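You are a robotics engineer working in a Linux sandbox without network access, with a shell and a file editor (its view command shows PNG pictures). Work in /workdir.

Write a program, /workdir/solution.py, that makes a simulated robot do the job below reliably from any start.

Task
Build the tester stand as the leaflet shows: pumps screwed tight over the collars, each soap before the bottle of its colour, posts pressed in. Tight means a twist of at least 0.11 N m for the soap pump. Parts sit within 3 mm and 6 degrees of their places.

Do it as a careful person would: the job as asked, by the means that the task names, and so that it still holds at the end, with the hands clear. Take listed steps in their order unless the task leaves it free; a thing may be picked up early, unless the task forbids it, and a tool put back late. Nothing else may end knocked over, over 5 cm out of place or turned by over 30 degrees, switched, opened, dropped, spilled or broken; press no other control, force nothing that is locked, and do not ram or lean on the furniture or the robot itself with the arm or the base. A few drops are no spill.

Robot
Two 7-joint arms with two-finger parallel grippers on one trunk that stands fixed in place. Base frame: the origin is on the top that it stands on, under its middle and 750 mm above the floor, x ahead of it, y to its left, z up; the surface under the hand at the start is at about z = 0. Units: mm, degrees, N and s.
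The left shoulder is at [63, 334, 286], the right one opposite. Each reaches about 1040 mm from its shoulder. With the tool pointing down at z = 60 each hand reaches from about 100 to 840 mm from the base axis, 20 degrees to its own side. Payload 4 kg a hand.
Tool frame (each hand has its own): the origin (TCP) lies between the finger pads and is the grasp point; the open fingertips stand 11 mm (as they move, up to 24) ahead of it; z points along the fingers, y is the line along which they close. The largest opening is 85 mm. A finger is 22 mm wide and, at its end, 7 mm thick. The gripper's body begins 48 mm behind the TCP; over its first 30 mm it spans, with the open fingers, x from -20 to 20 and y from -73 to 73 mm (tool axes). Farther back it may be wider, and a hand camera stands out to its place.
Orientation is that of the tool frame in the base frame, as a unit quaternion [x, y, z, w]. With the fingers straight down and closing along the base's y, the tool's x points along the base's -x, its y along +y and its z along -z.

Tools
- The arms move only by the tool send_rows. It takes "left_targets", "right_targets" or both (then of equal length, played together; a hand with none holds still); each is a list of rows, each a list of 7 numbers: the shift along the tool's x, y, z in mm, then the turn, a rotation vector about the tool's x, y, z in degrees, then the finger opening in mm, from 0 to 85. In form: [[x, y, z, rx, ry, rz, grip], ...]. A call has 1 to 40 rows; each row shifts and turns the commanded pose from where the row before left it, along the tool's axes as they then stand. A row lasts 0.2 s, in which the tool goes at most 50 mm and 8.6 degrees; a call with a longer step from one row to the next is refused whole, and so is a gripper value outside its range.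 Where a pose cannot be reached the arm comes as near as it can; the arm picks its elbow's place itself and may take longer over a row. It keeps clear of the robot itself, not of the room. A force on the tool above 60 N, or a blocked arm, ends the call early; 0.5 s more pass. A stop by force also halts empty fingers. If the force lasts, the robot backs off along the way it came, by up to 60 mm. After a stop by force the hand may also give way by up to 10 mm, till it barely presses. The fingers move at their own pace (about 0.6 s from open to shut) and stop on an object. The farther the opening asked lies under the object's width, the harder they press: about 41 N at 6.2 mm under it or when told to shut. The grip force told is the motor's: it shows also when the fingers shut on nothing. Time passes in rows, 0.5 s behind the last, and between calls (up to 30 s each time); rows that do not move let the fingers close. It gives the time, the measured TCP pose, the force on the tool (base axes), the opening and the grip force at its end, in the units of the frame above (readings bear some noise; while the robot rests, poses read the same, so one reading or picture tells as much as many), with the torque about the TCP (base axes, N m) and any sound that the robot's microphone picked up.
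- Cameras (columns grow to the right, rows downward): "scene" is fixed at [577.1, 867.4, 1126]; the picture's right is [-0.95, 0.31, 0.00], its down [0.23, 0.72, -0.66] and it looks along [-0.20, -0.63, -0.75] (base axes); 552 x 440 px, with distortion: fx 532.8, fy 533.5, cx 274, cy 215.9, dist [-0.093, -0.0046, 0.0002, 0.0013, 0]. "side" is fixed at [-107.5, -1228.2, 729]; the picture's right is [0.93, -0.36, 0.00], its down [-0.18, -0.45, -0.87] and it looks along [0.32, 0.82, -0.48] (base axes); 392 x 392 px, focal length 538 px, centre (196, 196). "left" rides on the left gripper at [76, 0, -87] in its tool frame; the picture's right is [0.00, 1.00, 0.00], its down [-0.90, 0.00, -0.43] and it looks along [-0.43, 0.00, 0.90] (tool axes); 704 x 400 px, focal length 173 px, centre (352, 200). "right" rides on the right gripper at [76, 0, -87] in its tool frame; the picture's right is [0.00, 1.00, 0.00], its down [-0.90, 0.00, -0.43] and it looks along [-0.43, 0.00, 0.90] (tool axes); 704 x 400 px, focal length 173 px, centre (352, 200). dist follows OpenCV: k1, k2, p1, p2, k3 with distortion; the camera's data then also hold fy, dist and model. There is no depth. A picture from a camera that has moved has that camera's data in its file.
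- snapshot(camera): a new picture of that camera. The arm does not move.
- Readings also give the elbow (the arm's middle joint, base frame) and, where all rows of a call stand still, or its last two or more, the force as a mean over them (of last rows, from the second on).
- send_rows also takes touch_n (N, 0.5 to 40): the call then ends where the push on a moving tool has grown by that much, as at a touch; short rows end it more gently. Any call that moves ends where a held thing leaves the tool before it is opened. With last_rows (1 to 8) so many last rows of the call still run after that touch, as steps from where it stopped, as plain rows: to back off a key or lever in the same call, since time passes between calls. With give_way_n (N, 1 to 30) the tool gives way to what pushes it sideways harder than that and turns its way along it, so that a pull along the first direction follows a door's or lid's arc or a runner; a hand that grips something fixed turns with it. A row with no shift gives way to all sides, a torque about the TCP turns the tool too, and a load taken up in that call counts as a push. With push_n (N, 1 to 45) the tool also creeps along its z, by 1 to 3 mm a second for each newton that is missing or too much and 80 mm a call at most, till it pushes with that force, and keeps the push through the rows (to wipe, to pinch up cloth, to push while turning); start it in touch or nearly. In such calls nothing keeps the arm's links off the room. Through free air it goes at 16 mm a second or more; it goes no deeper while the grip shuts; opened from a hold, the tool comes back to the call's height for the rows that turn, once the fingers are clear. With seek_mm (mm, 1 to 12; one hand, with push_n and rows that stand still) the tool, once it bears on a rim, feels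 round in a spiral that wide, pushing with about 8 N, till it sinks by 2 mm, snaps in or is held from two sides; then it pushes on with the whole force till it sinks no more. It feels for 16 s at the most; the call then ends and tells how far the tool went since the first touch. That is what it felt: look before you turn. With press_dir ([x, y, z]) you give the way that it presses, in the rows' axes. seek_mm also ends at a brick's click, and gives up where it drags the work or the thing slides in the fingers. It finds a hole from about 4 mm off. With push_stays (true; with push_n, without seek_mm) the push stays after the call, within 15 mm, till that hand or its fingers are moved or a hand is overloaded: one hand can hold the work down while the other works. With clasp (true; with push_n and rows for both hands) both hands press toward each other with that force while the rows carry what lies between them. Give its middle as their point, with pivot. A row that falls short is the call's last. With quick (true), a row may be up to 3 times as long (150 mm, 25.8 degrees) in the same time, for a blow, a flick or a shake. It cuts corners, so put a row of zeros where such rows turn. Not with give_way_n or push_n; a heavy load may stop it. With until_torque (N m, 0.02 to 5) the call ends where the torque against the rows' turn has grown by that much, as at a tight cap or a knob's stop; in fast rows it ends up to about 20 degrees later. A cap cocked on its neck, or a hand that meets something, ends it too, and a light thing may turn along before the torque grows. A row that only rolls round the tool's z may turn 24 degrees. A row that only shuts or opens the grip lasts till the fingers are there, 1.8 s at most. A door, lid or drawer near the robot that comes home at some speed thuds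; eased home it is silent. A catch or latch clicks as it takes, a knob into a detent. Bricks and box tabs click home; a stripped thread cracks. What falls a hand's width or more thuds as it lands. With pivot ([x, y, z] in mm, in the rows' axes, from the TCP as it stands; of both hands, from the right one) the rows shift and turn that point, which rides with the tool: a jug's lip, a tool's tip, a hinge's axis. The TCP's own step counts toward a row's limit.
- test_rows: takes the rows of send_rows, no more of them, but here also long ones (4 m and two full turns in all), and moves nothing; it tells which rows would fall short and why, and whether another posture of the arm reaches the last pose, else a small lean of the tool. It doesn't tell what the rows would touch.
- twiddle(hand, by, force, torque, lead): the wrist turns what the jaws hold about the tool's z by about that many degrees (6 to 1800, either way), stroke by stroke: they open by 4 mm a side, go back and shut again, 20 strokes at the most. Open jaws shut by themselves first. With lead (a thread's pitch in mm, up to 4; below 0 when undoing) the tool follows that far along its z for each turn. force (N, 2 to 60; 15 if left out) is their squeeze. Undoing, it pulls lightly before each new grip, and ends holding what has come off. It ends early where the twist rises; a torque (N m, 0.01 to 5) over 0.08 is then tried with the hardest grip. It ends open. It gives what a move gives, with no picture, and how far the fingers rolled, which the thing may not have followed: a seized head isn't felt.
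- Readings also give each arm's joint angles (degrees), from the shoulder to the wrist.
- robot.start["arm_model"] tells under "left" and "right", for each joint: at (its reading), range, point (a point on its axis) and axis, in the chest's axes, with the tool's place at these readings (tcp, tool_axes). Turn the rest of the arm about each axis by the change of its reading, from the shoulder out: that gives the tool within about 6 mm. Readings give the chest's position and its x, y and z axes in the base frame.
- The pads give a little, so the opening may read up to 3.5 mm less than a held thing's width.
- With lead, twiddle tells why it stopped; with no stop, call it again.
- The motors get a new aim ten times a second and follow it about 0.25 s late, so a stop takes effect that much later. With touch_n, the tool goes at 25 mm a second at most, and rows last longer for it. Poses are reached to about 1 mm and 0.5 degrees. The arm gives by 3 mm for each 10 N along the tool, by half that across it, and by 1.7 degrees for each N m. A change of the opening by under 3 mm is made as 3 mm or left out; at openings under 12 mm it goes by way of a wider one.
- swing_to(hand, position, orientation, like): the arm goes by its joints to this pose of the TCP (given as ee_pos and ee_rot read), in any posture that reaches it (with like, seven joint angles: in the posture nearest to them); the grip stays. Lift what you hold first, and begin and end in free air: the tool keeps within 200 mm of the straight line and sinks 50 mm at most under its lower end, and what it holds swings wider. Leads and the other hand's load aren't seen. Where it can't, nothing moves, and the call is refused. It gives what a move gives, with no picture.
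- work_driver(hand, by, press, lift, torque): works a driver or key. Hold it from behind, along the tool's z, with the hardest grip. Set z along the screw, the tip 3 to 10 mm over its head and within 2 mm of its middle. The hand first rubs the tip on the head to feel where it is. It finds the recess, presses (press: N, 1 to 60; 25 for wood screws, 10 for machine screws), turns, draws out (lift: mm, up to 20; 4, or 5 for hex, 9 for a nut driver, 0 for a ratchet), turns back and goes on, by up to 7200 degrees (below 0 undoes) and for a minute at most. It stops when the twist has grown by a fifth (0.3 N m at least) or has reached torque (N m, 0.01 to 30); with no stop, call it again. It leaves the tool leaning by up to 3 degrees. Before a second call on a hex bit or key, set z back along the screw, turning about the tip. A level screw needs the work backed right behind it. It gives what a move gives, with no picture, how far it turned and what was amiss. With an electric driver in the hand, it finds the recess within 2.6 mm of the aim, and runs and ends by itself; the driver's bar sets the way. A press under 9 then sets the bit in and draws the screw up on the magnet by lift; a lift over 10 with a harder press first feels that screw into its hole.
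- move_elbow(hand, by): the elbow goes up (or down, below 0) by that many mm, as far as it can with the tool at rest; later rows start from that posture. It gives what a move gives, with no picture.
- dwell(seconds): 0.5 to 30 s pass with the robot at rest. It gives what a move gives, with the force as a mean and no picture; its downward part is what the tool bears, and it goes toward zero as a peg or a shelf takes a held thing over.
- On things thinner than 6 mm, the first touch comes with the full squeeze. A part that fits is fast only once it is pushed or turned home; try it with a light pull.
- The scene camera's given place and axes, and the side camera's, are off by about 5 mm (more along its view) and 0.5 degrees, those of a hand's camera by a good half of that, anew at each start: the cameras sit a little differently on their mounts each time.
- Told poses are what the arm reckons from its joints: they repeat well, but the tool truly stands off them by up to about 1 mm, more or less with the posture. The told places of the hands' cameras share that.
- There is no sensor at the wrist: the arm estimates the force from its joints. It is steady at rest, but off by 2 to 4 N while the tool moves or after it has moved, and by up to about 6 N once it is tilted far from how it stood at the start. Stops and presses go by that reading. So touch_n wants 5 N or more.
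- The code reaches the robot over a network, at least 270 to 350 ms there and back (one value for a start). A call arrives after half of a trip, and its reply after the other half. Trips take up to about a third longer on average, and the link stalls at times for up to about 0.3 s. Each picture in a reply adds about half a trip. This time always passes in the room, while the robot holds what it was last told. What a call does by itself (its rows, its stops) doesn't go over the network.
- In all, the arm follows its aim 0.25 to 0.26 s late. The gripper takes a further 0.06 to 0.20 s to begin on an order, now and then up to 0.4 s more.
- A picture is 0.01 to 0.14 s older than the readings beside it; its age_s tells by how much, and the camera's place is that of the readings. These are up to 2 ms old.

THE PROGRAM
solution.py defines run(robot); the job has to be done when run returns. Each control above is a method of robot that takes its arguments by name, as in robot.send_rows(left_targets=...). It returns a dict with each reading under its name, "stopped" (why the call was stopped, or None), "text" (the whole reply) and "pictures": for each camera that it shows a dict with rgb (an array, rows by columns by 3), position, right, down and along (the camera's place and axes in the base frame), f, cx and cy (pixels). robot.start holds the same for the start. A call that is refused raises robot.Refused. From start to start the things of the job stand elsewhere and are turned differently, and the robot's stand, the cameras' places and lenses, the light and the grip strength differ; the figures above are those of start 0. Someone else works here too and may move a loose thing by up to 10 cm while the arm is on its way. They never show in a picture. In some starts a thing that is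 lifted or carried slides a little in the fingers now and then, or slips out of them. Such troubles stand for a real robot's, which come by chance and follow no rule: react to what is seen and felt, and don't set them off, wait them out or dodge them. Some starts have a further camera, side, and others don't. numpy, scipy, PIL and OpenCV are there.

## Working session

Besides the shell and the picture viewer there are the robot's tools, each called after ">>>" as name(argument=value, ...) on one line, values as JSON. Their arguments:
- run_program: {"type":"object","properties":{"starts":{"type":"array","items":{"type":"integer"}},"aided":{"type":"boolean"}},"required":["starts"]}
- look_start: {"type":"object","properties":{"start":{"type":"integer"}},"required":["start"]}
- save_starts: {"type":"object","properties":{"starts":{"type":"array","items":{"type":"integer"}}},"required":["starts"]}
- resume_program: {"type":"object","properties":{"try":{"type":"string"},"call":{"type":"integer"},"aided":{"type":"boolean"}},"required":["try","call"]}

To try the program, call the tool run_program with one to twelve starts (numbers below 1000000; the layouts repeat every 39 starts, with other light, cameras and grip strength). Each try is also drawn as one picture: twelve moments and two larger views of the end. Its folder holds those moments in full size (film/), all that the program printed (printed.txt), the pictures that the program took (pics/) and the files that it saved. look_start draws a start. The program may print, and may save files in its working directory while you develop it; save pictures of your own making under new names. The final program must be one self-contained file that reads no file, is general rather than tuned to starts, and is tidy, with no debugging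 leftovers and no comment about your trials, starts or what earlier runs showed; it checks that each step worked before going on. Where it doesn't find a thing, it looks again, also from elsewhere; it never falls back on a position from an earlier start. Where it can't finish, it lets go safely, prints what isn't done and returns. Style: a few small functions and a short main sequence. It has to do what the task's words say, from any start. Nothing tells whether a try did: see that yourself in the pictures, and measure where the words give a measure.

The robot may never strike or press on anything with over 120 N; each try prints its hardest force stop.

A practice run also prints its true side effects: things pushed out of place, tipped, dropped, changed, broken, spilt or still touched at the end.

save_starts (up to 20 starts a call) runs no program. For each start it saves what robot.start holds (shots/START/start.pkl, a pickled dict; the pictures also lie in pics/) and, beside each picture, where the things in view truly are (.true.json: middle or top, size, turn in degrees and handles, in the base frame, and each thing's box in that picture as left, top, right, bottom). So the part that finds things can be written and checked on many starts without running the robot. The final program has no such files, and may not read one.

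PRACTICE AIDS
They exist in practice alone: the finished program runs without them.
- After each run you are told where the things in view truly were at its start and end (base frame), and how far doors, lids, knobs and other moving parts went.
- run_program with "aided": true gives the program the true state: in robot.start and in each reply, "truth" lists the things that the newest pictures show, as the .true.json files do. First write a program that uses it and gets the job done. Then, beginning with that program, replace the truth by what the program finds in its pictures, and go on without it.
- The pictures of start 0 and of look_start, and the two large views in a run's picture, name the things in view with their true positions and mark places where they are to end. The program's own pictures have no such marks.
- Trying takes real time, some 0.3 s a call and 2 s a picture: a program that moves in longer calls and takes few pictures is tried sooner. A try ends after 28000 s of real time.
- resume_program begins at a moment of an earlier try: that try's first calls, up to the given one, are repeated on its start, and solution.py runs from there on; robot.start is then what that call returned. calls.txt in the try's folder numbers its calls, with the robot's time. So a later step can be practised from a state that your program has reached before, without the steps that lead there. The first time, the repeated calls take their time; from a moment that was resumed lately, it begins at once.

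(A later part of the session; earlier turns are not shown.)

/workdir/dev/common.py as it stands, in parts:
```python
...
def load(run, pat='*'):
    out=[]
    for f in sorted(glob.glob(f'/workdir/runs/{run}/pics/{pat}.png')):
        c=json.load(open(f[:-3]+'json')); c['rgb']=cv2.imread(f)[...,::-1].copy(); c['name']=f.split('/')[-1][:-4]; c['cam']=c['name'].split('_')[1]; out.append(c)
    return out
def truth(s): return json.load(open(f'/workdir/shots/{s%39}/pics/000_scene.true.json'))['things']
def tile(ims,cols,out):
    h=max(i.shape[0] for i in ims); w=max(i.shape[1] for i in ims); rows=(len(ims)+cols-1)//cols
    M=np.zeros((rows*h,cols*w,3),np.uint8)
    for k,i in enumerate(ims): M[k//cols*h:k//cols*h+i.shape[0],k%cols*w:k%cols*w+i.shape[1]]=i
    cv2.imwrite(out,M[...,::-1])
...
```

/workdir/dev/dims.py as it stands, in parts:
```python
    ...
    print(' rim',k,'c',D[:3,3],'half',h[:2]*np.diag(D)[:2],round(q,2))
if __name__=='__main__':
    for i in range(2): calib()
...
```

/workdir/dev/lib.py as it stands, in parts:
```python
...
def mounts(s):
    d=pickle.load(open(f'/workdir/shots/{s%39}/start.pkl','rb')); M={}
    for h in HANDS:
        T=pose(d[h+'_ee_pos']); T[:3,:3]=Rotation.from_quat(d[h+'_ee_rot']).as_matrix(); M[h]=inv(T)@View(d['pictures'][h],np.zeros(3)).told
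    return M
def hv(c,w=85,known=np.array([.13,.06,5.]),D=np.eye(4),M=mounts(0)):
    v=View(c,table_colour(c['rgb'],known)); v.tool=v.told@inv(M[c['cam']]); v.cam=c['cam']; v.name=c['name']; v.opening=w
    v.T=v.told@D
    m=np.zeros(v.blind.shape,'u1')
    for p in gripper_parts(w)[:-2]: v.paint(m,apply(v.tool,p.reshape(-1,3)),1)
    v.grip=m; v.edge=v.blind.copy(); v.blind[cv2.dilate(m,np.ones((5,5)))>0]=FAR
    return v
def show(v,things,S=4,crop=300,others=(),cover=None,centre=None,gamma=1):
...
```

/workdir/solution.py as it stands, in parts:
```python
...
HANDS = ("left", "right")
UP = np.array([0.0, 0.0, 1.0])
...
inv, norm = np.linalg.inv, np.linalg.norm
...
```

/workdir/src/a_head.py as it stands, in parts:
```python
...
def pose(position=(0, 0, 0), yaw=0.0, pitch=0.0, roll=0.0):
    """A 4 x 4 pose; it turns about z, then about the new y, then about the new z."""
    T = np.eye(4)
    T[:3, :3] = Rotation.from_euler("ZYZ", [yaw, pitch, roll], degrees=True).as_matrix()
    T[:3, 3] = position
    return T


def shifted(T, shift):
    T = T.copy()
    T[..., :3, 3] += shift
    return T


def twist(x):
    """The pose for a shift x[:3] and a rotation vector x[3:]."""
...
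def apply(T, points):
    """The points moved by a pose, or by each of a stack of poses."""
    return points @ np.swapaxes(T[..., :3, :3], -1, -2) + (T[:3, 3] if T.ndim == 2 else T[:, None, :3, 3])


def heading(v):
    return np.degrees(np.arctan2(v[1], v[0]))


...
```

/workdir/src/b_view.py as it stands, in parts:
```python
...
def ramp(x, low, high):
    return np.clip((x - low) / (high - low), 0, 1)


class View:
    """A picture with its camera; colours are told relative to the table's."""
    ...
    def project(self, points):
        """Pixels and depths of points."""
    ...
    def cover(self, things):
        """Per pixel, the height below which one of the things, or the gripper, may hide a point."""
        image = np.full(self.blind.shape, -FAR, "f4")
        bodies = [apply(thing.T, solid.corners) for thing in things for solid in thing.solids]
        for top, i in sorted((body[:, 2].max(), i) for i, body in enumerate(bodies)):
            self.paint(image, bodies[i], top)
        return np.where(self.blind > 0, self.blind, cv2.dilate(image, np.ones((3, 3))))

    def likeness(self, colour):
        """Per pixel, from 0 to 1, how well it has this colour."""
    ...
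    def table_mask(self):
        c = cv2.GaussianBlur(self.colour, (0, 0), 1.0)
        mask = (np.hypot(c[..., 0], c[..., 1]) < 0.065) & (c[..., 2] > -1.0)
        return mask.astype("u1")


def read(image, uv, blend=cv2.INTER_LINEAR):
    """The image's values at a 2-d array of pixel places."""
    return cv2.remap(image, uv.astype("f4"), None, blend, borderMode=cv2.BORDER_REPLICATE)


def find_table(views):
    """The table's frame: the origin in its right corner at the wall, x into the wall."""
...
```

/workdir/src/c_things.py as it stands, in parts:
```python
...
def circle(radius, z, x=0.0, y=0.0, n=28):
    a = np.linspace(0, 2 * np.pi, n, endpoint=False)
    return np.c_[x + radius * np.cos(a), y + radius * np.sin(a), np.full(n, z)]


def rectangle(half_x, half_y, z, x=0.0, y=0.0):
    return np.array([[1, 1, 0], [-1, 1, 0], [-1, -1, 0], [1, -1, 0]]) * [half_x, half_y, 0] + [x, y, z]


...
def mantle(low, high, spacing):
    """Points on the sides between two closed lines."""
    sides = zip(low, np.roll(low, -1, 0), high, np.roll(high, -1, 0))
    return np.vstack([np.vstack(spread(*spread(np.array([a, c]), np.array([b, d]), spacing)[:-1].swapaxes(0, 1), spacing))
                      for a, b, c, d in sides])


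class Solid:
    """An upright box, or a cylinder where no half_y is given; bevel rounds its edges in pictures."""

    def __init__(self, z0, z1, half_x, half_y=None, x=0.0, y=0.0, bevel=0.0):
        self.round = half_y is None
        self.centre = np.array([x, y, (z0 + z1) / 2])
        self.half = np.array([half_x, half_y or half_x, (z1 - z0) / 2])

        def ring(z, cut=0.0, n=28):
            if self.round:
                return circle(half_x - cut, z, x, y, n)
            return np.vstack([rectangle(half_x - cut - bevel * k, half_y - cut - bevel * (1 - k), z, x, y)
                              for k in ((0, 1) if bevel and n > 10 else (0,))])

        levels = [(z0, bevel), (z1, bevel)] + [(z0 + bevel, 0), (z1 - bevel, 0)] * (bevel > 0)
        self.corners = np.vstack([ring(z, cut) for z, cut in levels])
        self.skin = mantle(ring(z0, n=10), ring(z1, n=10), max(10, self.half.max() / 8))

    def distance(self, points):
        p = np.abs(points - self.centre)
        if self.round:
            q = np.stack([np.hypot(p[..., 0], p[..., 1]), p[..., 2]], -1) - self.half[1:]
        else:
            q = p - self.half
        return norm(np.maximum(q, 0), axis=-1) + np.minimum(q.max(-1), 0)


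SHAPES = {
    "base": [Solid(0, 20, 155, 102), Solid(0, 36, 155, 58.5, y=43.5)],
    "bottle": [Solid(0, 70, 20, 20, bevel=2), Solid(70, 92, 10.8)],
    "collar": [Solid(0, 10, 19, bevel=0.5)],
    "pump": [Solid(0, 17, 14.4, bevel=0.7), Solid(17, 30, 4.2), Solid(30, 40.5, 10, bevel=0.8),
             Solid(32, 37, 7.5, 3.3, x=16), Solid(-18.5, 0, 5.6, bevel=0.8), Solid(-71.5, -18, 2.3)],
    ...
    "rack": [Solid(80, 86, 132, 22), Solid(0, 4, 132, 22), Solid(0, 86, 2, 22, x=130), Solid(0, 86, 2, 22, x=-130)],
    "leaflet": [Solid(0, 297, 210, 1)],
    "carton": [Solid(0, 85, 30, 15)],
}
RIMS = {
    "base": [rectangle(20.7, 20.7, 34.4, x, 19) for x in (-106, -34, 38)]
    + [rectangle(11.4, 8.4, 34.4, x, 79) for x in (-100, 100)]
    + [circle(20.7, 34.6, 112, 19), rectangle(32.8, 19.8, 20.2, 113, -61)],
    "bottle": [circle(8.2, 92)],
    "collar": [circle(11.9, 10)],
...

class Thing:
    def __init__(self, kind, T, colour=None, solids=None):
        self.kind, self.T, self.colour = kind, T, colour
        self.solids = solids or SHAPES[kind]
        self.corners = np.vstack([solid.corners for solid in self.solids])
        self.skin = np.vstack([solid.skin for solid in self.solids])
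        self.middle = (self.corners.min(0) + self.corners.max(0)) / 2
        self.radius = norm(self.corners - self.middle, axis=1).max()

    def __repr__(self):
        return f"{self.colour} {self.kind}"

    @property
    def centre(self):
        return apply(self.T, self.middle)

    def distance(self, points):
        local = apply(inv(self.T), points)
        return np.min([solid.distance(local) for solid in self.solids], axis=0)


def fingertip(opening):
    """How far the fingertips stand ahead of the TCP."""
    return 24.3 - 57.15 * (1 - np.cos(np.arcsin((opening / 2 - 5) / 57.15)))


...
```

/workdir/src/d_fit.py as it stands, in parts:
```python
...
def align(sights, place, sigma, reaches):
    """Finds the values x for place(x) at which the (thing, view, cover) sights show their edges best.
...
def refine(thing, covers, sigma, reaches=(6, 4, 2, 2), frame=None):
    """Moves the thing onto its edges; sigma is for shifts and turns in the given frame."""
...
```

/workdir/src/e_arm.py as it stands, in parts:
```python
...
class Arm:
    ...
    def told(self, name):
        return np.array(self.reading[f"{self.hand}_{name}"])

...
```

```bash
cd /workdir; cat > dev/t8.py <<'EOF'
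exec(open('/workdir/dev/lib.py').read())
D,_=pickle.load(open('dev/D0.pkl','rb'))
C=[c for c in load('007_start0')+load('008_start0')[:-4] if c['cam'] in HANDS and not c['name'].startswith('000')]
ims=[]
for h in HANDS:
    cs=[c for c in C if c['cam']==h]; vs=[hv(c) for c in cs]
    v=View({**cs[0],'rgb':np.max([c['rgb'] for c in cs[:5]],0)},np.median([u.table for u in vs],0)); v.T=v.told@D[h]
    w=85.2; t=fingertip(w)
    pads=Thing('pads',vs[0].tool,'dark',[Solid(t-37,t,11,3.25,y=k*(w/2+3.25)) for k in(1,-1)])
    cov=v.blind-FAR*(v.blind==0)
    im=show(v,[pads],S=8,crop=0,cover=cov,gamma=.5); ims.append(np.hstack([im[215*8:310*8,235*8:310*8],im[215*8:310*8,400*8:475*8]]))
tile(ims,1,'view/a.png')
EOF
python3 dev/t8.py
```

```text
(no output)
```

View /workdir/view/a.png

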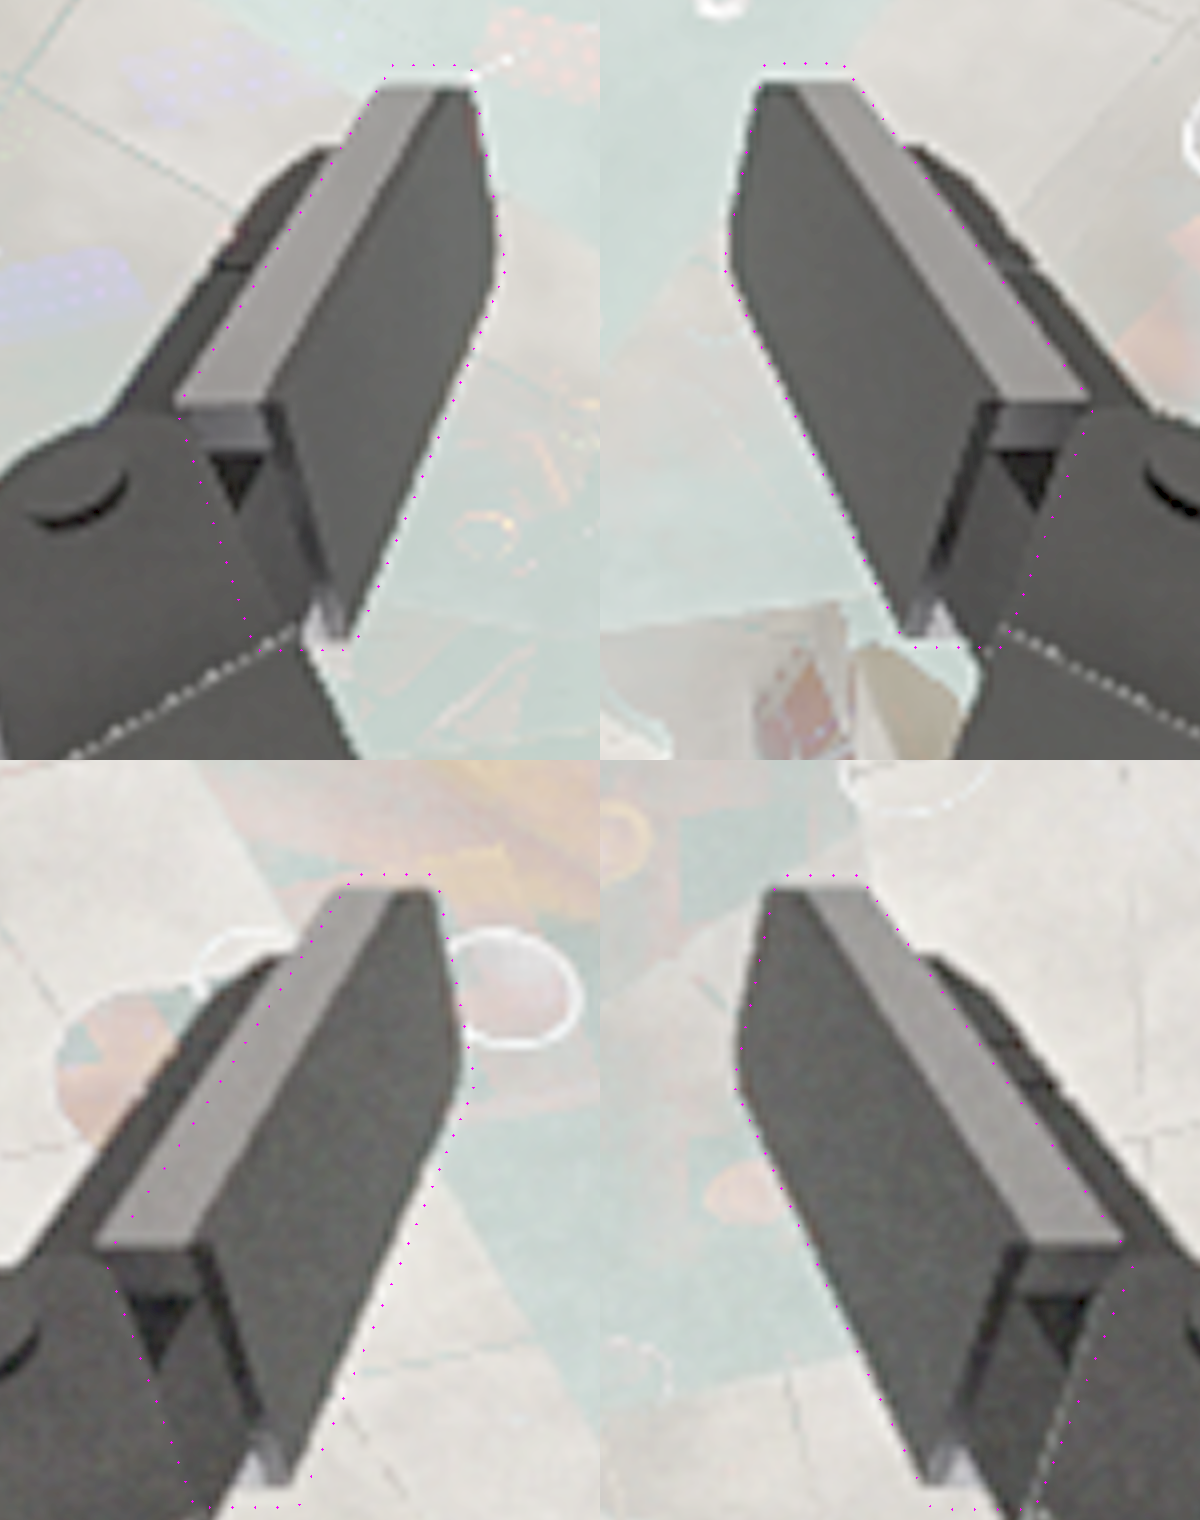

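```bash
cd /workdir; cat > dev/t8.py <<'EOF'
exec(open('/workdir/dev/lib.py').read())
from scipy.optimize import least_squares
D,_=pickle.load(open('dev/D0.pkl','rb'))
# corner pixels read off the enlarged picture (left finger, right finger): near-top inner, near-top outer, far-top inner, far-bottom inner, near-bottom inner, near-bottom outer
def px(x,y,right,row): return np.array([(x-600*right)/8+(400 if right else 235)-.5,(y-760*row)/8+215-.5])
obs={'left':[[(472,86),(377,82),(498,262),(352,634),(281,403),(176,402)],[(760,84),(851,81),(728,258),(899,635),(984,403),(1087,401)]],
 'right':[[(434,889),(338,886),(464,1076),(292,1485),(215,1247),(96,1247)],[(774,888),(866,886),(737,1074),(922,1484),(1004,1246),(1124,1243)]]}
C=[c for c in load('007_start0') if c['cam'] in HANDS and not c['name'].startswith('000')]
V={h:hv([c for c in C if c['cam']==h][0]) for h in HANDS}
def res(x,free):
    hx,tip,back,inn,th=x[:5]; r=[]
    for i,h in enumerate(HANDS):
        v=V[h]; v.T=v.told@D[h]@pose(x[5+3*i:8+3*i])
        for k,s in enumerate((-1,1)):
            P=np.array([[hx,inn,tip],[hx,inn+th,tip],[-hx,inn,tip],[-hx,inn,back],[hx,inn,back],[hx,inn+th,back]])*[1,s,1]
            r+=list((v.project(apply(v.tool,P))[0]-[px(*p,k,i) for p in obs[h][k]]).ravel())
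    return np.r_[r,x[5:8]*free*2,x[8:11]*free]
for free in (3,.7):
    o=least_squares(res,[11,10,-27,42.6,7,0,0,0,0,0,0],args=(free,)); print(o.x,np.std(o.fun))
print(fingertip(85.2))
EOF
python3 dev/t8.py
```

```text
[ 10.24   9.54 -25.79  42.84   6.99   0.1   -0.07   0.01   0.37   0.25  -0.04] 0.5824316153526023
[ 10.24   9.47 -25.83  42.81   6.99   0.18  -0.11  -0.01   0.45   0.37   0.02] 0.5380291972574963
10.189081077550902
```

```bash
cd /workdir; cat > dev/t9.py <<'EOF'
exec(open('/workdir/dev/lib.py').read())
PADS=[Solid(-25.8,9.5,10.25,3.5,y=k*46.3) for k in(1,-1)]
out={}
for run in ('007_start0','007_start1','006_start2','007_start3','007_start10','007_start14','007_start22','007_start18','007_start20','007_start37','007_start11','007_start6'):
    s=int(run.split('start')[1]); tb=[t for t in truth(s) if 'base' in t['name']][0]; M=mounts(s)
    vs=[hv(c,M=M) for c in load(run) if c['cam'] in HANDS and not c['name'].startswith('000')]
    B=pose([*tb['centre'][:2],0],tb['yaw']); b=Thing('base',B,'wood'); D={}
    def place(x):
        for i,h in enumerate(HANDS): D[h]=twist(x[6*i:6*i+6])
        for v in vs: v.T=v.told@D[v.cam]
        b.T=B@pose([x[12],x[13],0],x[14])
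    sp=[(Thing('pads',v.tool,'dark',PADS),v,v.edge-FAR*(v.edge==0)) for v in vs]
    q1=align(sp,place,[4,4,6,.01,.01,.01]*2+[0,0,0],(14,10,6,3,2,2)); D1=dict(D)
    sb=[(b,v,v.cover([])) for v in vs if norm(v.T[:3,3]-b.centre)<620]
    q=align(sp+sb,place,[4,4,6,.35,.35,.35]*2+[5,5,2],(14,10,6,4,3,2,2))
    print(s,round(q1,2),round(q,2),len(sb),*[np.r_[D[h][:3,3],Rotation.from_matrix(D[h][:3,:3]).as_rotvec(degrees=True)] for h in HANDS],(b.T-B)[:2,3],round(heading(b.T[:,0])-tb['yaw'],1))
    out[s]=(run,dict(D))
pickle.dump(out,open('dev/Ds.pkl','wb'))
EOF
time python3 dev/t9.py
```

```text
0 0.48 0.76 8 [-3.25  0.15 -1.07 -0.36 -0.03  0.14] [-1.57 -1.17  4.74 -0.12 -0.03  0.01] [-0.75 -0.86] -0.1
1 0.46 0.72 6 [ 1.06 -2.99 -1.23 -0.28  0.04  0.05] [ 3.49  0.03 -2.93 -0.25  0.36  0.22] [ 0.25 -0.45] -0.1
2 0.43 0.72 8 [ 2.39 -2.16 -0.09 -0.36  0.09  0.14] [ 0.39  1.46  0.63  0.02 -0.06  0.15] [0.15 0.94] -0.3
3 0.46 0.69 8 [-0.28  0.12  0.47 -0.   -0.28 -0.16] [-3.   -2.76  1.49  0.02 -0.06 -0.06] [-0.38  1.53] -0.2
10 0.47 0.74 8 [ 0.42 -2.55  2.93 -0.32  0.46 -0.2 ] [ 0.86  1.09 -0.06 -0.18  0.05  0.1 ] [-0.62 -0.25] 0.1
14 0.48 0.77 8 [ 2.04 -0.83  1.43 -0.17 -0.07  0.14] [ 0.71 -0.1  -3.78  0.03  0.05 -0.02] [1.63 0.05] -0.2
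22 0.49 0.76 6 [ 0.83 -0.14 -2.57  0.08 -0.29 -0.18] [-2.01  2.56 -2.24  0.4   0.19  0.15] [0.55 0.12] 0.1
18 0.48 0.76 8 [-0.37  0.12 -1.04  0.19 -0.12 -0.21] [ 0.94 -2.84 -4.3  -0.39  0.23  0.04] [-0.35  0.1 ] 0.3
20 0.49 0.77 8 [ 2.95  1.86  0.57 -0.07  0.26 -0.12] [ 2.03  1.42  4.61 -0.07 -0.01  0.36] [ 0.16 -0.09] -0.0
37 0.48 0.71 6 [ 2.79 -1.58  3.29 -0.05  0.08 -0.16] [-0.31 -1.06 -1.36 -0.27  0.35  0.12] [0.89 0.19] -0.2
11 0.47 0.76 7 [ 2.81 -2.37 -1.79 -0.09 -0.07 -0.17] [1.43 0.89 1.43 0.13 0.22 0.35] [-0.7  -0.76] -0.3
6 0.49 0.71 6 [-3.31 -0.46 -2.84 -0.04 -0.21 -0.15] [ -0.04   0.23 -10.69  -0.25   0.31  -0.18] [-0.22  1.22] -0.4
real	0m14.492s
user	0m13.676s
sys	0m0.626s
```

```bash
cd /workdir
python3 - <<'EOF'
import re
s=open('src/c_things.py').read()
old=s[s.index('class Solid:'):s.index('    def distance(self, points):\n        p = np.abs')]
new='''class Solid:
    """An upright box, or a cylinder where no half_y is given; bevel rounds its edges in pictures."""

    def __init__(self, z0, z1, half_x, half_y=None, x=0.0, y=0.0, bevel=0.0):
        self.round = half_y is None
        self.centre = np.array([x, y, (z0 + z1) / 2])
        self.half = np.array([half_x, half_y or half_x, (z1 - z0) / 2])
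        cuts = bevel * (1 - np.eye(3))
        self.corners = np.unique(np.vstack([self.ring(cut, end, 28) for cut in cuts for end in (-1, 1)]), axis=0)

    def ring(self, cut, end, n):
        """The rim of the lower (-1) or upper (1) end, after the half sizes were lessened by cut."""
        (x, y, z), half = self.centre, np.maximum(self.half - cut, 0.3)
        z += end * half[2]
        return circle(half[:2].min(), z, x, y, n) if self.round else rectangle(half[0], half[1], z, x, y)

    def skin(self, cut, spacing):
        return mantle(self.ring(cut, -1, 8), self.ring(cut, 1, 8), spacing)

'''
s=s.replace(old,new)
old=s[s.index('class Thing:'):s.index('    def __repr__')]
new='''class Thing:
    def __init__(self, kind, T=np.eye(4), colour=None):
        self.kind, self.T, self.colour, self.solids = kind, np.eye(4), colour or COLOURS.get(kind), SHAPES[kind]
        self.corners = np.vstack([solid.corners for solid in self.solids])
        self.middle = (self.corners.min(0) + self.corners.max(0)) / 2
        self.radius = norm(self.corners - self.middle, axis=1).max()
        spacing, gap = max(14, self.radius / 4), max(6, self.radius / 12)
        self.skin = np.vstack([solid.skin(0, spacing) for solid in self.solids])
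        self.inner = np.vstack([solid.skin(gap / 2, spacing) for solid in self.solids])
        outer = np.vstack([solid.skin([-gap, -gap, 2], spacing * 1.3) for solid in self.solids])
        self.outer = outer[self.distance(outer) > gap / 2]
        self.T = T

'''
s=s.replace(old,new)
s=s.replace('''    "carton": [Solid(0, 85, 30, 15)],
}
''','''    "carton": [Solid(0, 85, 30, 15)],
    "column": [Solid(0, 330, 48)],
    "pads": [Solid(-25.8, 9.5, 10.25, 3.5, y=y) for y in (-46.3, 46.3)],
}
COLOURS = {"base": "wood", "collar": "red", "pump": "white", "dish": "white", "holder": "steel", "post": "black",
           "sign": "slate", "foot": "blue", "rack": "blue", "leaflet": "white", "pads": "dark"}
''')
open('src/c_things.py','w').write(s)
EOF
cat > src/d_search.py <<'EOF'


# ---------------------------------------------------------------- searching for things

RANDOM = np.random.default_rng(0)


def support(points, colour, covers):
    """For a 2-d array of points, the share of the views that show the colour there."""
    votes, total = 0.0, 0.03
    for view, cover in covers.items():
        uv, depth = view.project(points)
        weight = 9e4 / ((points - view.T[:3, 3]) ** 2).sum(-1)
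        weight *= (depth > 20) & (read(cover, uv, cv2.INTER_NEAREST) < points[..., 2] + 1)
        votes, total = votes + weight * read(view.likeness(colour), uv), total + weight
    return votes / total


def contrast(thing, poses, covers):
    """For a stack of poses, how much more the thing's colour shows inside it than around it."""
    shares = support(apply(poses, np.vstack([thing.inner, thing.outer])), thing.colour, covers)
    return shares[:, :len(thing.inner)].mean(1) - 0.8 * shares[:, len(thing.inner):].mean(1)


def peaks(thing, covers, area, height, count):
    """The places at this height in the area (a grid of 4 mm) where the thing's colour stands out most."""
    field = support(area + height * UP, thing.colour, covers).astype("f4")
    width = np.clip(np.median(thing.solids[0].half), 10, 60) / 4
    blob = cv2.GaussianBlur(field, (0, 0), 0.6 * width) - 0.9 * cv2.GaussianBlur(field, (0, 0), 1.8 * width)
    top = (blob == cv2.dilate(blob, np.ones((9, 9)))) & (blob > max(0.03, 0.35 * blob.max()))
    return (area + height * UP)[top][np.argsort(-blob[top])[:count]]


def climb(thing, covers, rest, free):
    """Tries poses about a first guess, ever closer to the best ones; free tells how far each may differ."""
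    pivot = pose(apply(rest, thing.solids[0].centre))
    x = RANDOM.uniform(-1, 1, (150, 6)) * free
    for share in (0.4, 0.25, 0.12, 0.06, 0.0):
        turns = twist(x * [1, 1, 1, 0, 0, 1]) @ twist(x * [0, 0, 0, 0, 1, 0]) @ twist(x * [0, 0, 0, 1, 0, 0])
        poses = pivot @ turns @ inv(pivot) @ rest
        score = contrast(thing, poses, covers)
        x = np.tile(x[np.argsort(-score)[:6]], (10, 1))
        x[6:] += RANDOM.normal(size=(54, 6)) * np.minimum(free, 45) * share
    return poses[score.argmax()]
EOF
cat > dev/t10.py <<'EOF'
exec(open('/workdir/dev/lib.py').read())
Ds=pickle.load(open('dev/Ds.pkl','rb'))
def views(s):
    run,D=Ds[s]; M=mounts(s)
    return [hv(c,M=M,D=D[c['cam']]) for c in load(run) if c['cam'] in HANDS and not c['name'].startswith('000')]
if __name__=='__main__':
  for k in SHAPES: t=Thing(k); print(k,len(t.skin),len(t.inner),len(t.outer),len(t.corners),end='; ')
  vs=views(int(sys.argv[1])); TB=find_table(vs); print(TB[:2,3],heading(TB[:,0]))
  area=apply(TB,np.dstack([*np.mgrid[-760:-20:4.,20:1300:4.],np.zeros((185,320))]))
  cov={v:v.cover([]) for v in vs}; ims=[]
  for col,z in (('white',10),('steel',40),('black',120),('slate',36),('blue',83),('blue',10),('wood',10),('yellow',35),('pink',35),('teal',35),('red',5),('white',150)):
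    t0=time.time(); f=support(area+z*UP,col,cov); im=np.dstack([(f*255).astype('u1')]*3)[::-1,::-1].copy(); im=cv2.resize(im,None,fx=1.5,fy=1.5); cv2.putText(im,f'{col} {z}',(2,12),0,.5,(255,0,0),1); ims.append(im)
  print(time.time()-t0); tile(ims,3,'view/a.png')
EOF
python3 dev/t10.py 0
```

```text
base 88 88 71 16; bottle 108 96 68 80; collar 32 16 32 112; pump 132 112 78 456; dish 48 32 32 112; soap 48 24 32 112; holder 136 72 104 168; post 66 44 64 16; sign 54 54 48 8; foot 84 78 74 16; rack 128 104 104 32; leaflet 96 96 70 8; carton 128 84 84 8; column 72 72 56 56; pads 48 48 48 16; [ 695. -620.] 0.0
0.06282734870910645
```

View /workdir/view/a.png

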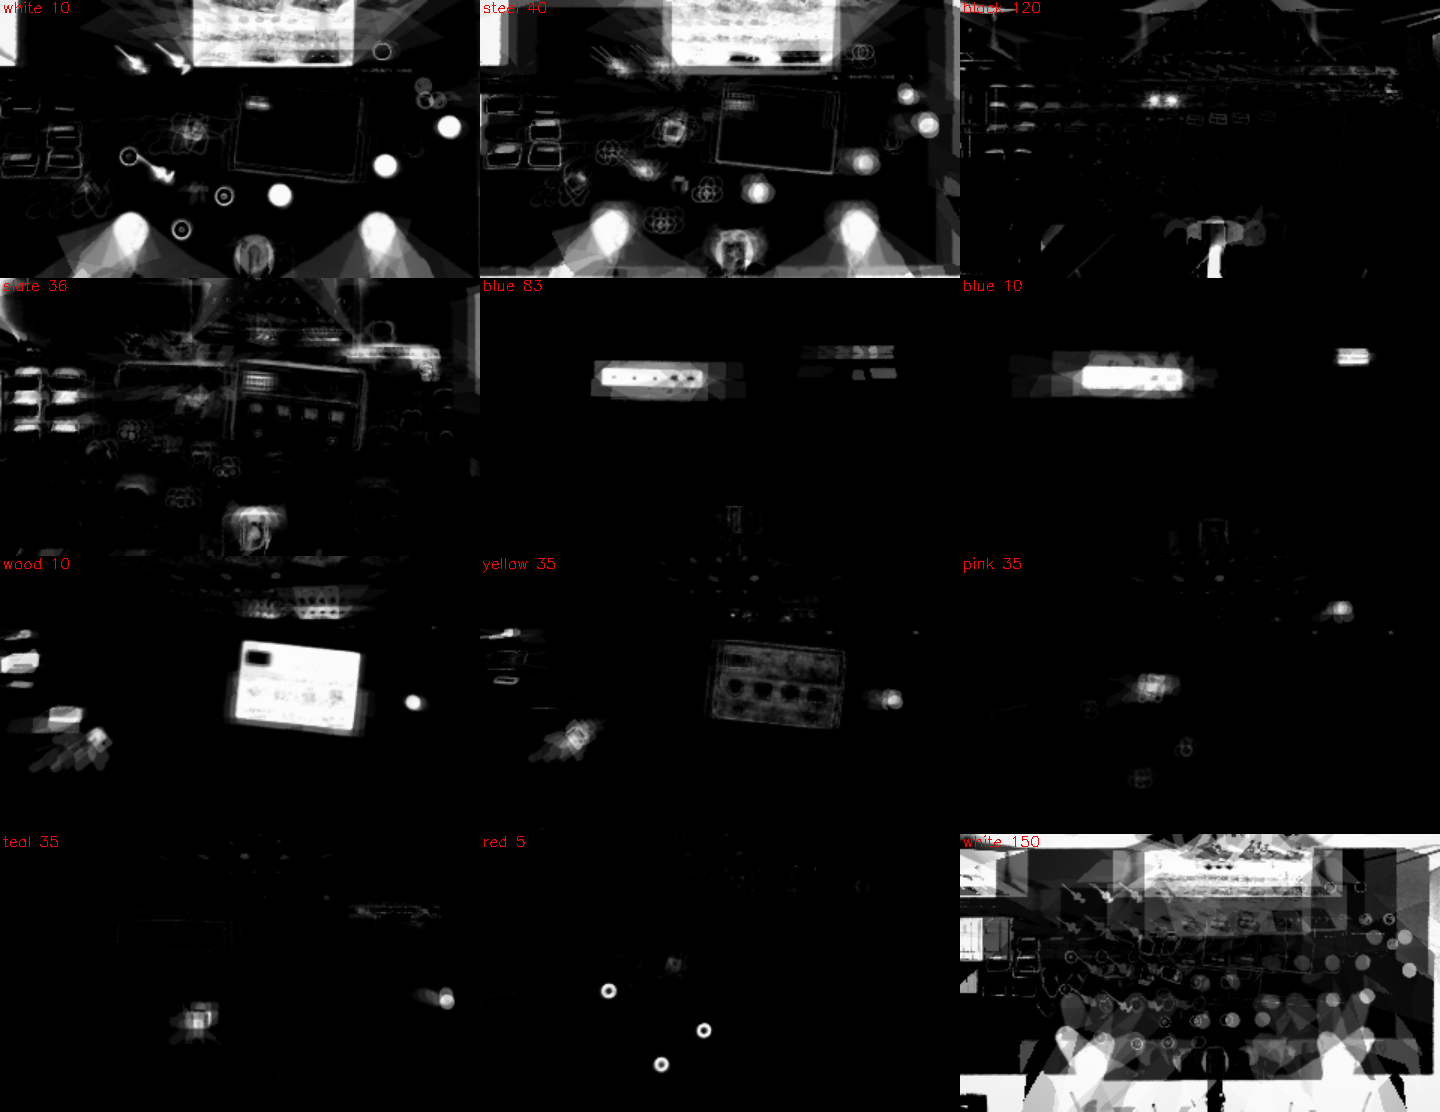

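```bash
cd /workdir; cat > dev/t11.py <<'EOF'
exec(open('/workdir/dev/t10.py').read().split("if __name__")[0])
ims=[]
for s in Ds:
  vs=views(s); TB=find_table(vs); print(s,TB[:2,3],heading(TB[:,0]),end=';')
  area=apply(TB,np.dstack([*np.mgrid[-780:0:3.,0:1500:3.],np.zeros((260,500))]))
  cov={v:v.cover([]) for v in vs}
  for v in vs: v.maps['x']=1-v.table_mask().astype('f4')
  f=support(area+3*UP,'x',cov); im=np.dstack([f*.6]*3)
  for col,c in (('orange',(1,.5,0)),('purple',(.6,0,1)),('green',(0,1,0)),('blue',(0,0,1))):
      g=ramp(support(area+80*UP,col,cov),.5,.8)[...,None]; im=im*(1-g)+g*c
  im=(im*255).astype('u1')[::-1,::-1].copy(); cv2.putText(im,f'{s}',(2,250),0,.6,(255,0,0),2); ims.append(im)
tile(ims,3,'view/a.png')
EOF
python3 dev/t11.py
```

```text
0 [ 695. -620.] 0.0;1 [ 700. -575.] 0.0;2 [ 745. -915.] 0.0;3 [ 750. -915.] 0.0;10 [ 745. -475.] 0.0;14 [ 700. -475.] 0.0;22 [ 759.03 -618.08] 0.5;18 [ 745. -420.] 0.0;20 [ 745. -425.] 0.0;37 [ 750. -530.] 0.0;11 [ 750. -535.] 0.0;6 [ 745. -620.] 0.0;
```

View /workdir/view/a.png

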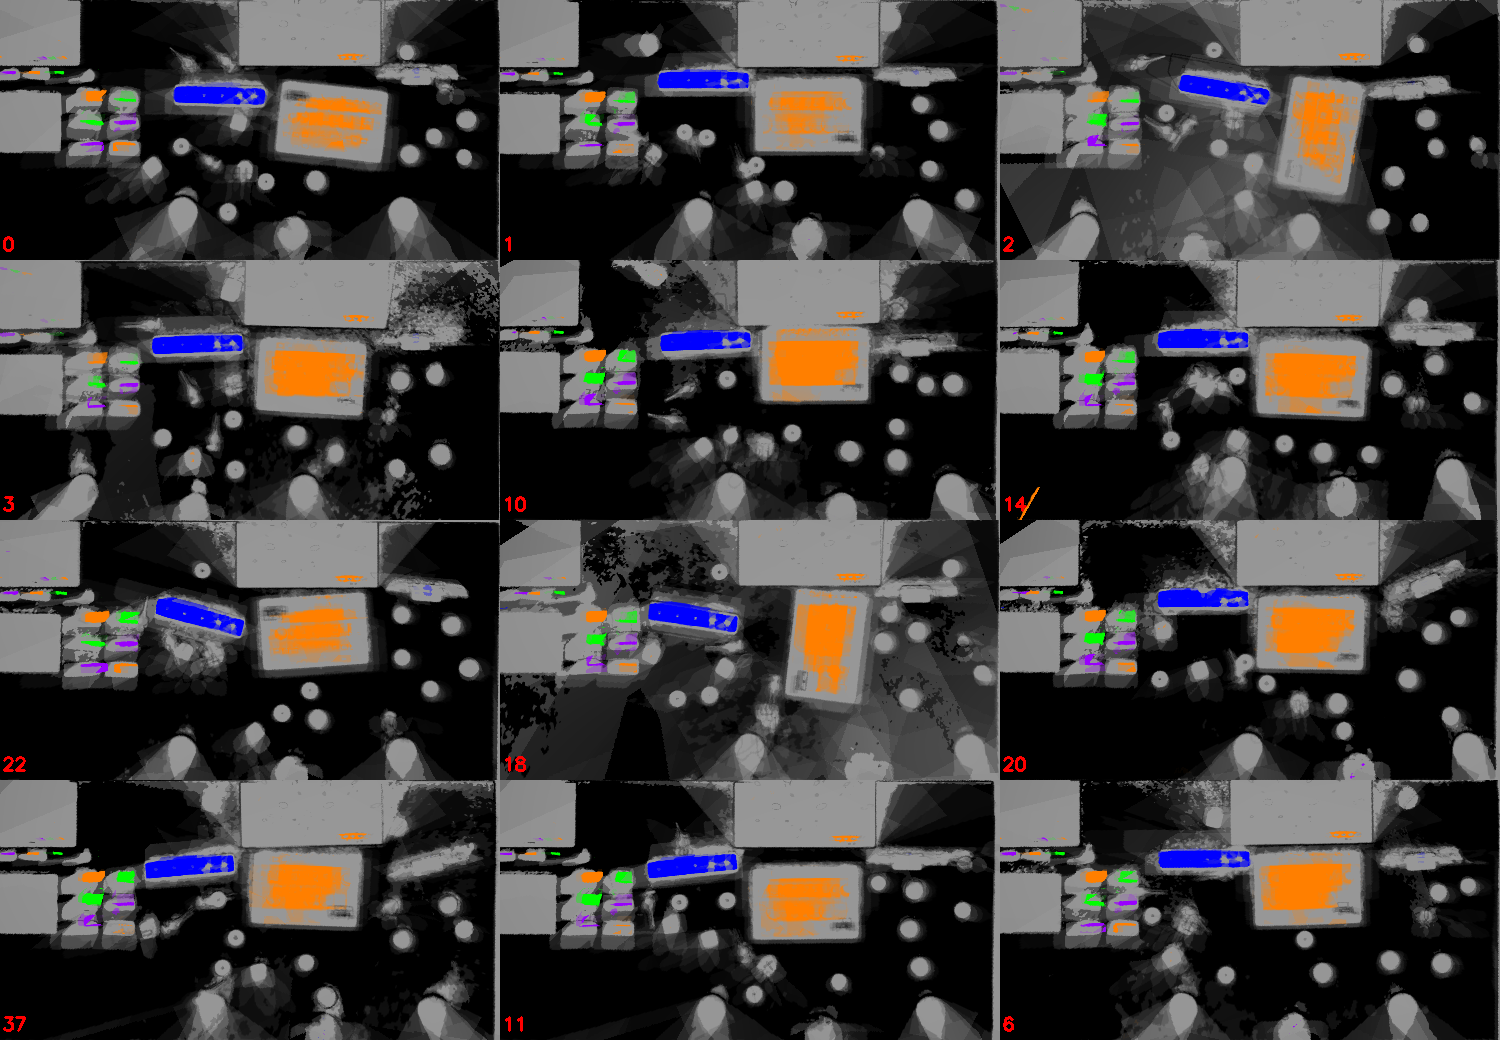

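```bash
cd /workdir; python3 - <<'EOF'
s=open('src/d_search.py').read()
s=s[:s.index('def climb')]+'''def climb(thing, covers, rest, free):
    """Tries poses about a first guess, ever closer to the best ones.

    free tells how far they may differ in x, y, z, in the turn about the thing's own axis, in pitch and in yaw.
    """
    pivot = pose(apply(rest, thing.solids[0].centre))
    x = RANDOM.uniform(-1, 1, (160, 6)) * free
    for share in (0.4, 0.25, 0.12, 0.06, 0.0):
        moves = pivot @ twist(x * [1, 1, 1, 0, 0, 1]) @ twist(x * [0, 0, 0, 0, 1, 0]) @ inv(pivot)
        poses = moves @ rest @ twist(x[:, 3:4] * [0, 0, 0, 0, 0, 1])
        score = contrast(thing, poses, covers)
        x = np.tile(x[np.argsort(-score)[:6]], (10, 1))
        x[6:] += RANDOM.normal(size=(54, 6)) * np.minimum(free, 45) * share
    return poses[score.argmax()], score.max()


def nearest(covers, point, count=5):
    """Of the views that have the point in sight, the nearest ones."""
    def order(view):
        uv, depth = view.project(point[None, None])
        hidden = depth[0, 0] < 20 or read(covers[view], uv)[0, 0] > point[2] + 1
        return norm(view.T[:3, 3] - point) + 500 * hidden
    return {view: covers[view] for view in sorted(covers, key=order)[:count]}


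RESTS = {  # how things may rest: the height of their origin, their pitch, and how free both are
    "pump": [(14.4, 90, 2, 8), (45, 60, 25, 25), (86, 0, 2, 8)],
    "post": [(4, 0, 0, 0)], "sign": [(5, 0, 0, 0)],
}


def search(kind, colour, covers, area, count=4):
    """Candidates for a thing in the area, the best first, each with its merit."""
    found, probe = [], Thing(kind, colour=colour)
    for height, pitch, rise, lean in RESTS.get(kind, [(0, 0, 0, 0)]):
        rest = pose(height * UP, 0, pitch)
        anchor = apply(rest, probe.solids[0].centre)
        slack = 6 + probe.radius / 8
        for point in peaks(probe, covers, area, anchor[2], count):
            near = nearest(covers, point)
            T, score = climb(probe, near, shifted(rest, point - anchor), [slack, slack, rise, 180 * (pitch > 0), lean, 180])
            found.append((score, Thing(kind, T, colour), near, [4, 4, rise / 3, lean / 2, lean / 2, 6]))
    found.sort(key=lambda f: -f[0])
    result = []
    for score, thing, near, sigma in found[:count]:
        if score > 0.6 * found[0][0]:
            match = refine(thing, near, sigma)
            result.append((contrast(thing, thing.T[None], near)[0], match, thing))
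    return sorted(result, key=lambda r: -r[0] * r[1])
'''
open('src/d_search.py','w').write(s)
s=open('src/c_things.py').read()
s=s.replace('''    "leaflet": [Solid(0, 297, 210, 1)],''','''    "leaflet": [Solid(0, 4, 210, 95)],''')
open('src/c_things.py','w').write(s)
EOF
cat > dev/t12.py <<'EOF'
exec(open('/workdir/dev/t10.py').read().split("if __name__")[0])
s=int(sys.argv[1]); vs=views(s); TB=find_table(vs)
area=apply(TB,np.dstack([*np.mgrid[-760:-10:4.,20:1350:4.],np.zeros((188,333))]))
things=[Thing('column',pose([60,y,0])) for y in(-330,330)]
C3=('yellow','pink','teal')
for kind,col,n in [('base',None,1),('leaflet',None,1),('rack',None,1),('post',None,2),('foot',None,1),('sign',None,1)]+[('carton',c,2) for c in('purple','green','orange')]+[('bottle',c,1) for c in C3]+[('dish',None,3),('holder',None,1)]+[('soap',c,1) for c in C3]+[('collar',None,3),('pump',None,3)]:
    for k in range(n):
        t0=time.time(); cov={v:v.cover(things) for v in vs}
        r=search(kind,col,cov,area)
        print(kind,col,'%.1fs'%(time.time()-t0),[(round(float(a),2),round(b,2),*t.T[:3,3].round().astype(int).tolist(),round(heading(t.T[:,0]))) for a,b,t in r])
        if r: things.append(r[0][2])
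pickle.dump([(t.kind,t.T,t.colour) for t in things],open(f'dev/w{s}.pkl','wb'))
EOF
time python3 dev/t12.py 0
```

```text
base None 0.7s [(0.49, 0.24, 314, -193, 0, -96), (0.45, 0.22, 325, -68, 0, -95)]
leaflet None 0.5s [(0.28, 0.2, 331, 760, 0, -86), (0.15, 0.2, 592, 676, 0, 90), (0.26, 0.08, 608, -246, 0, 114)]
rack None 0.7s [(0.59, 0.61, 406, 219, 0, 89), (0.52, 0.36, 406, 211, 0, -92), (0.37, 0.25, 408, 294, 0, -92)]
post None 0.4s [(0.33, 0.25, -74, 12, 4, 86), (0.41, 0.16, -30, -2, 4, -97)]
post None 0.3s [(0.63, 0.34, -68, -10, 4, 0), (0.52, 0.3, -45, -9, 4, 5)]
foot None 0.2s [(0.53, 0.55, 464, -371, 0, 92)]
sign None 0.3s [(0.29, 0.27, 492, -298, 5, -89), (0.26, 0.27, 492, -436, 5, 89), (0.29, 0.14, 691, 693, 5, -101)]
carton purple 0.3s [(0.53, 0.36, 250, 610, 0, 94), (0.42, 0.28, 317, 501, 0, 99)]
carton purple 0.2s [(0.42, 0.3, 317, 501, 0, -81)]
carton green 0.3s [(0.4, 0.3, 315, 610, 0, -94), (0.37, 0.25, 404, 497, 0, 92)]
carton green 0.1s [(0.39, 0.25, 403, 498, 0, -86)]
carton orange 0.3s [(0.58, 0.41, 250, 510, 0, -92), (0.4, 0.4, 406, 606, 0, 91)]
carton orange 0.2s [(0.4, 0.4, 406, 606, 0, -89), (0.23, 0.22, 341, 3, 0, -96)]
bottle yellow 0.3s [(0.58, 0.74, 190, 422, 0, -52)]
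bottle pink 0.2s [(0.52, 0.76, 325, 163, 0, -104)]
bottle teal 0.3s [(0.53, 0.69, 180, 146, 0, -91), (0.36, 0.23, 223, -518, 0, -19)]
dish None 0.2s [(0.75, 0.81, 153, -69, 0, 44), (0.79, 0.67, 336, -521, 0, -162), (0.59, 0.34, 268, 733, 0, 157), (0.6, 0.17, 390, 733, 0, -160)]
dish None 0.2s [(0.78, 0.68, 336, -521, 0, 25), (0.45, 0.78, 232, -351, 0, 171), (0.62, 0.28, 267, 720, 0, -157), (0.6, 0.2, 390, 738, 0, 159)]
dish None 0.2s [(0.45, 0.77, 232, -351, 0, 131), (0.59, 0.41, 268, 738, 0, -113), (0.61, 0.19, 389, 736, 0, -22)]
holder None 0.3s [(0.49, 0.51, 421, -459, 0, -71)]
soap yellow 0.2s [(0.77, 0.91, 283, -424, 0, 125)]
soap pink 0.1s [(0.8, 0.64, 534, -341, 0, -14)]
soap teal 0.1s [(0.83, 0.85, 222, -514, 0, -131)]
collar None 0.3s [(0.92, 0.93, 255, 334, 0, -28), (0.92, 0.87, 149, 80, 0, 100), (0.88, 0.8, 59, 194, 0, 5)]
collar None 0.1s [(0.92, 0.87, 149, 80, 0, -117), (0.88, 0.83, 59, 194, 0, -63)]
collar None 0.1s [(0.88, 0.84, 59, 194, 0, -153)]
pump None 1.1s [(0.67, 0.87, 218, 256, 15, -37), (0.67, 0.84, 512, 207, 15, 143), (0.68, 0.82, 507, 320, 17, 129), (0.56, 0.64, 500, -214, 16, 173)]
pump None 1.0s [(0.68, 0.86, 512, 207, 15, 144), (0.67, 0.77, 507, 320, 16, -38), (0.51, 0.61, 499, -227, 14, 1), (0.41, 0.27, 282, 709, 13, -93)]
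pump None 1.1s [(0.66, 0.82, 507, 320, 17, 141), (0.52, 0.61, 500, -228, 15, -8), (0.51, 0.43, 501, -117, 15, 179), (0.46, 0.3, 255, 735, 11, -3)]
real	0m12.419s
user	0m12.142s
sys	0m0.448s
```

```bash
cd /workdir; cat > dev/t13.py <<'EOF'
exec(open('/workdir/dev/t10.py').read().split("if __name__")[0])
def wire(v,bodies,S=3,crop=420,centre=None,gamma=.7):
    im=cv2.resize(v.rgb,None,fx=S,fy=S,interpolation=cv2.INTER_CUBIC); im=(255*(im/255.)**gamma).astype('u1')
    for P in bodies:
        m=np.zeros(v.blind.shape,'u1'); uv,d=v.project(P)
        if d.min()<10: continue
        cv2.polylines(im,[cv2.convexHull(np.int32((uv+.5)*S*8-4))],True,(255,0,255),1,shift=3)
    c=v.project(np.array(centre,float))[0]*S; h=crop//2; x,y=int(np.clip(c[0],h,im.shape[1]-h)),int(np.clip(c[1],h,im.shape[0]-h)); im=im[y-h:y+h,x-h:x+h].copy()
    cv2.putText(im,v.name,(2,12),0,.45,(255,0,0),1); return im
if __name__=='__main__':
    ims=[]
    B=[s.corners for s in [Solid(0,55,50),Solid(55,95,45,45,x=-15),Solid(95,300,15,15,x=-45)]]
    for s in (0,2,22):
        vs=views(s); vs.sort(key=lambda v:norm(v.T[:3,3]-[0,0,100]))
        for v in vs[:4]: ims.append(wire(v,B,centre=[-20,0,90],S=2.5,crop=380))
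    tile(ims,4,'view/a.png')
EOF
python3 dev/t13.py
```

```text
(no output)
```

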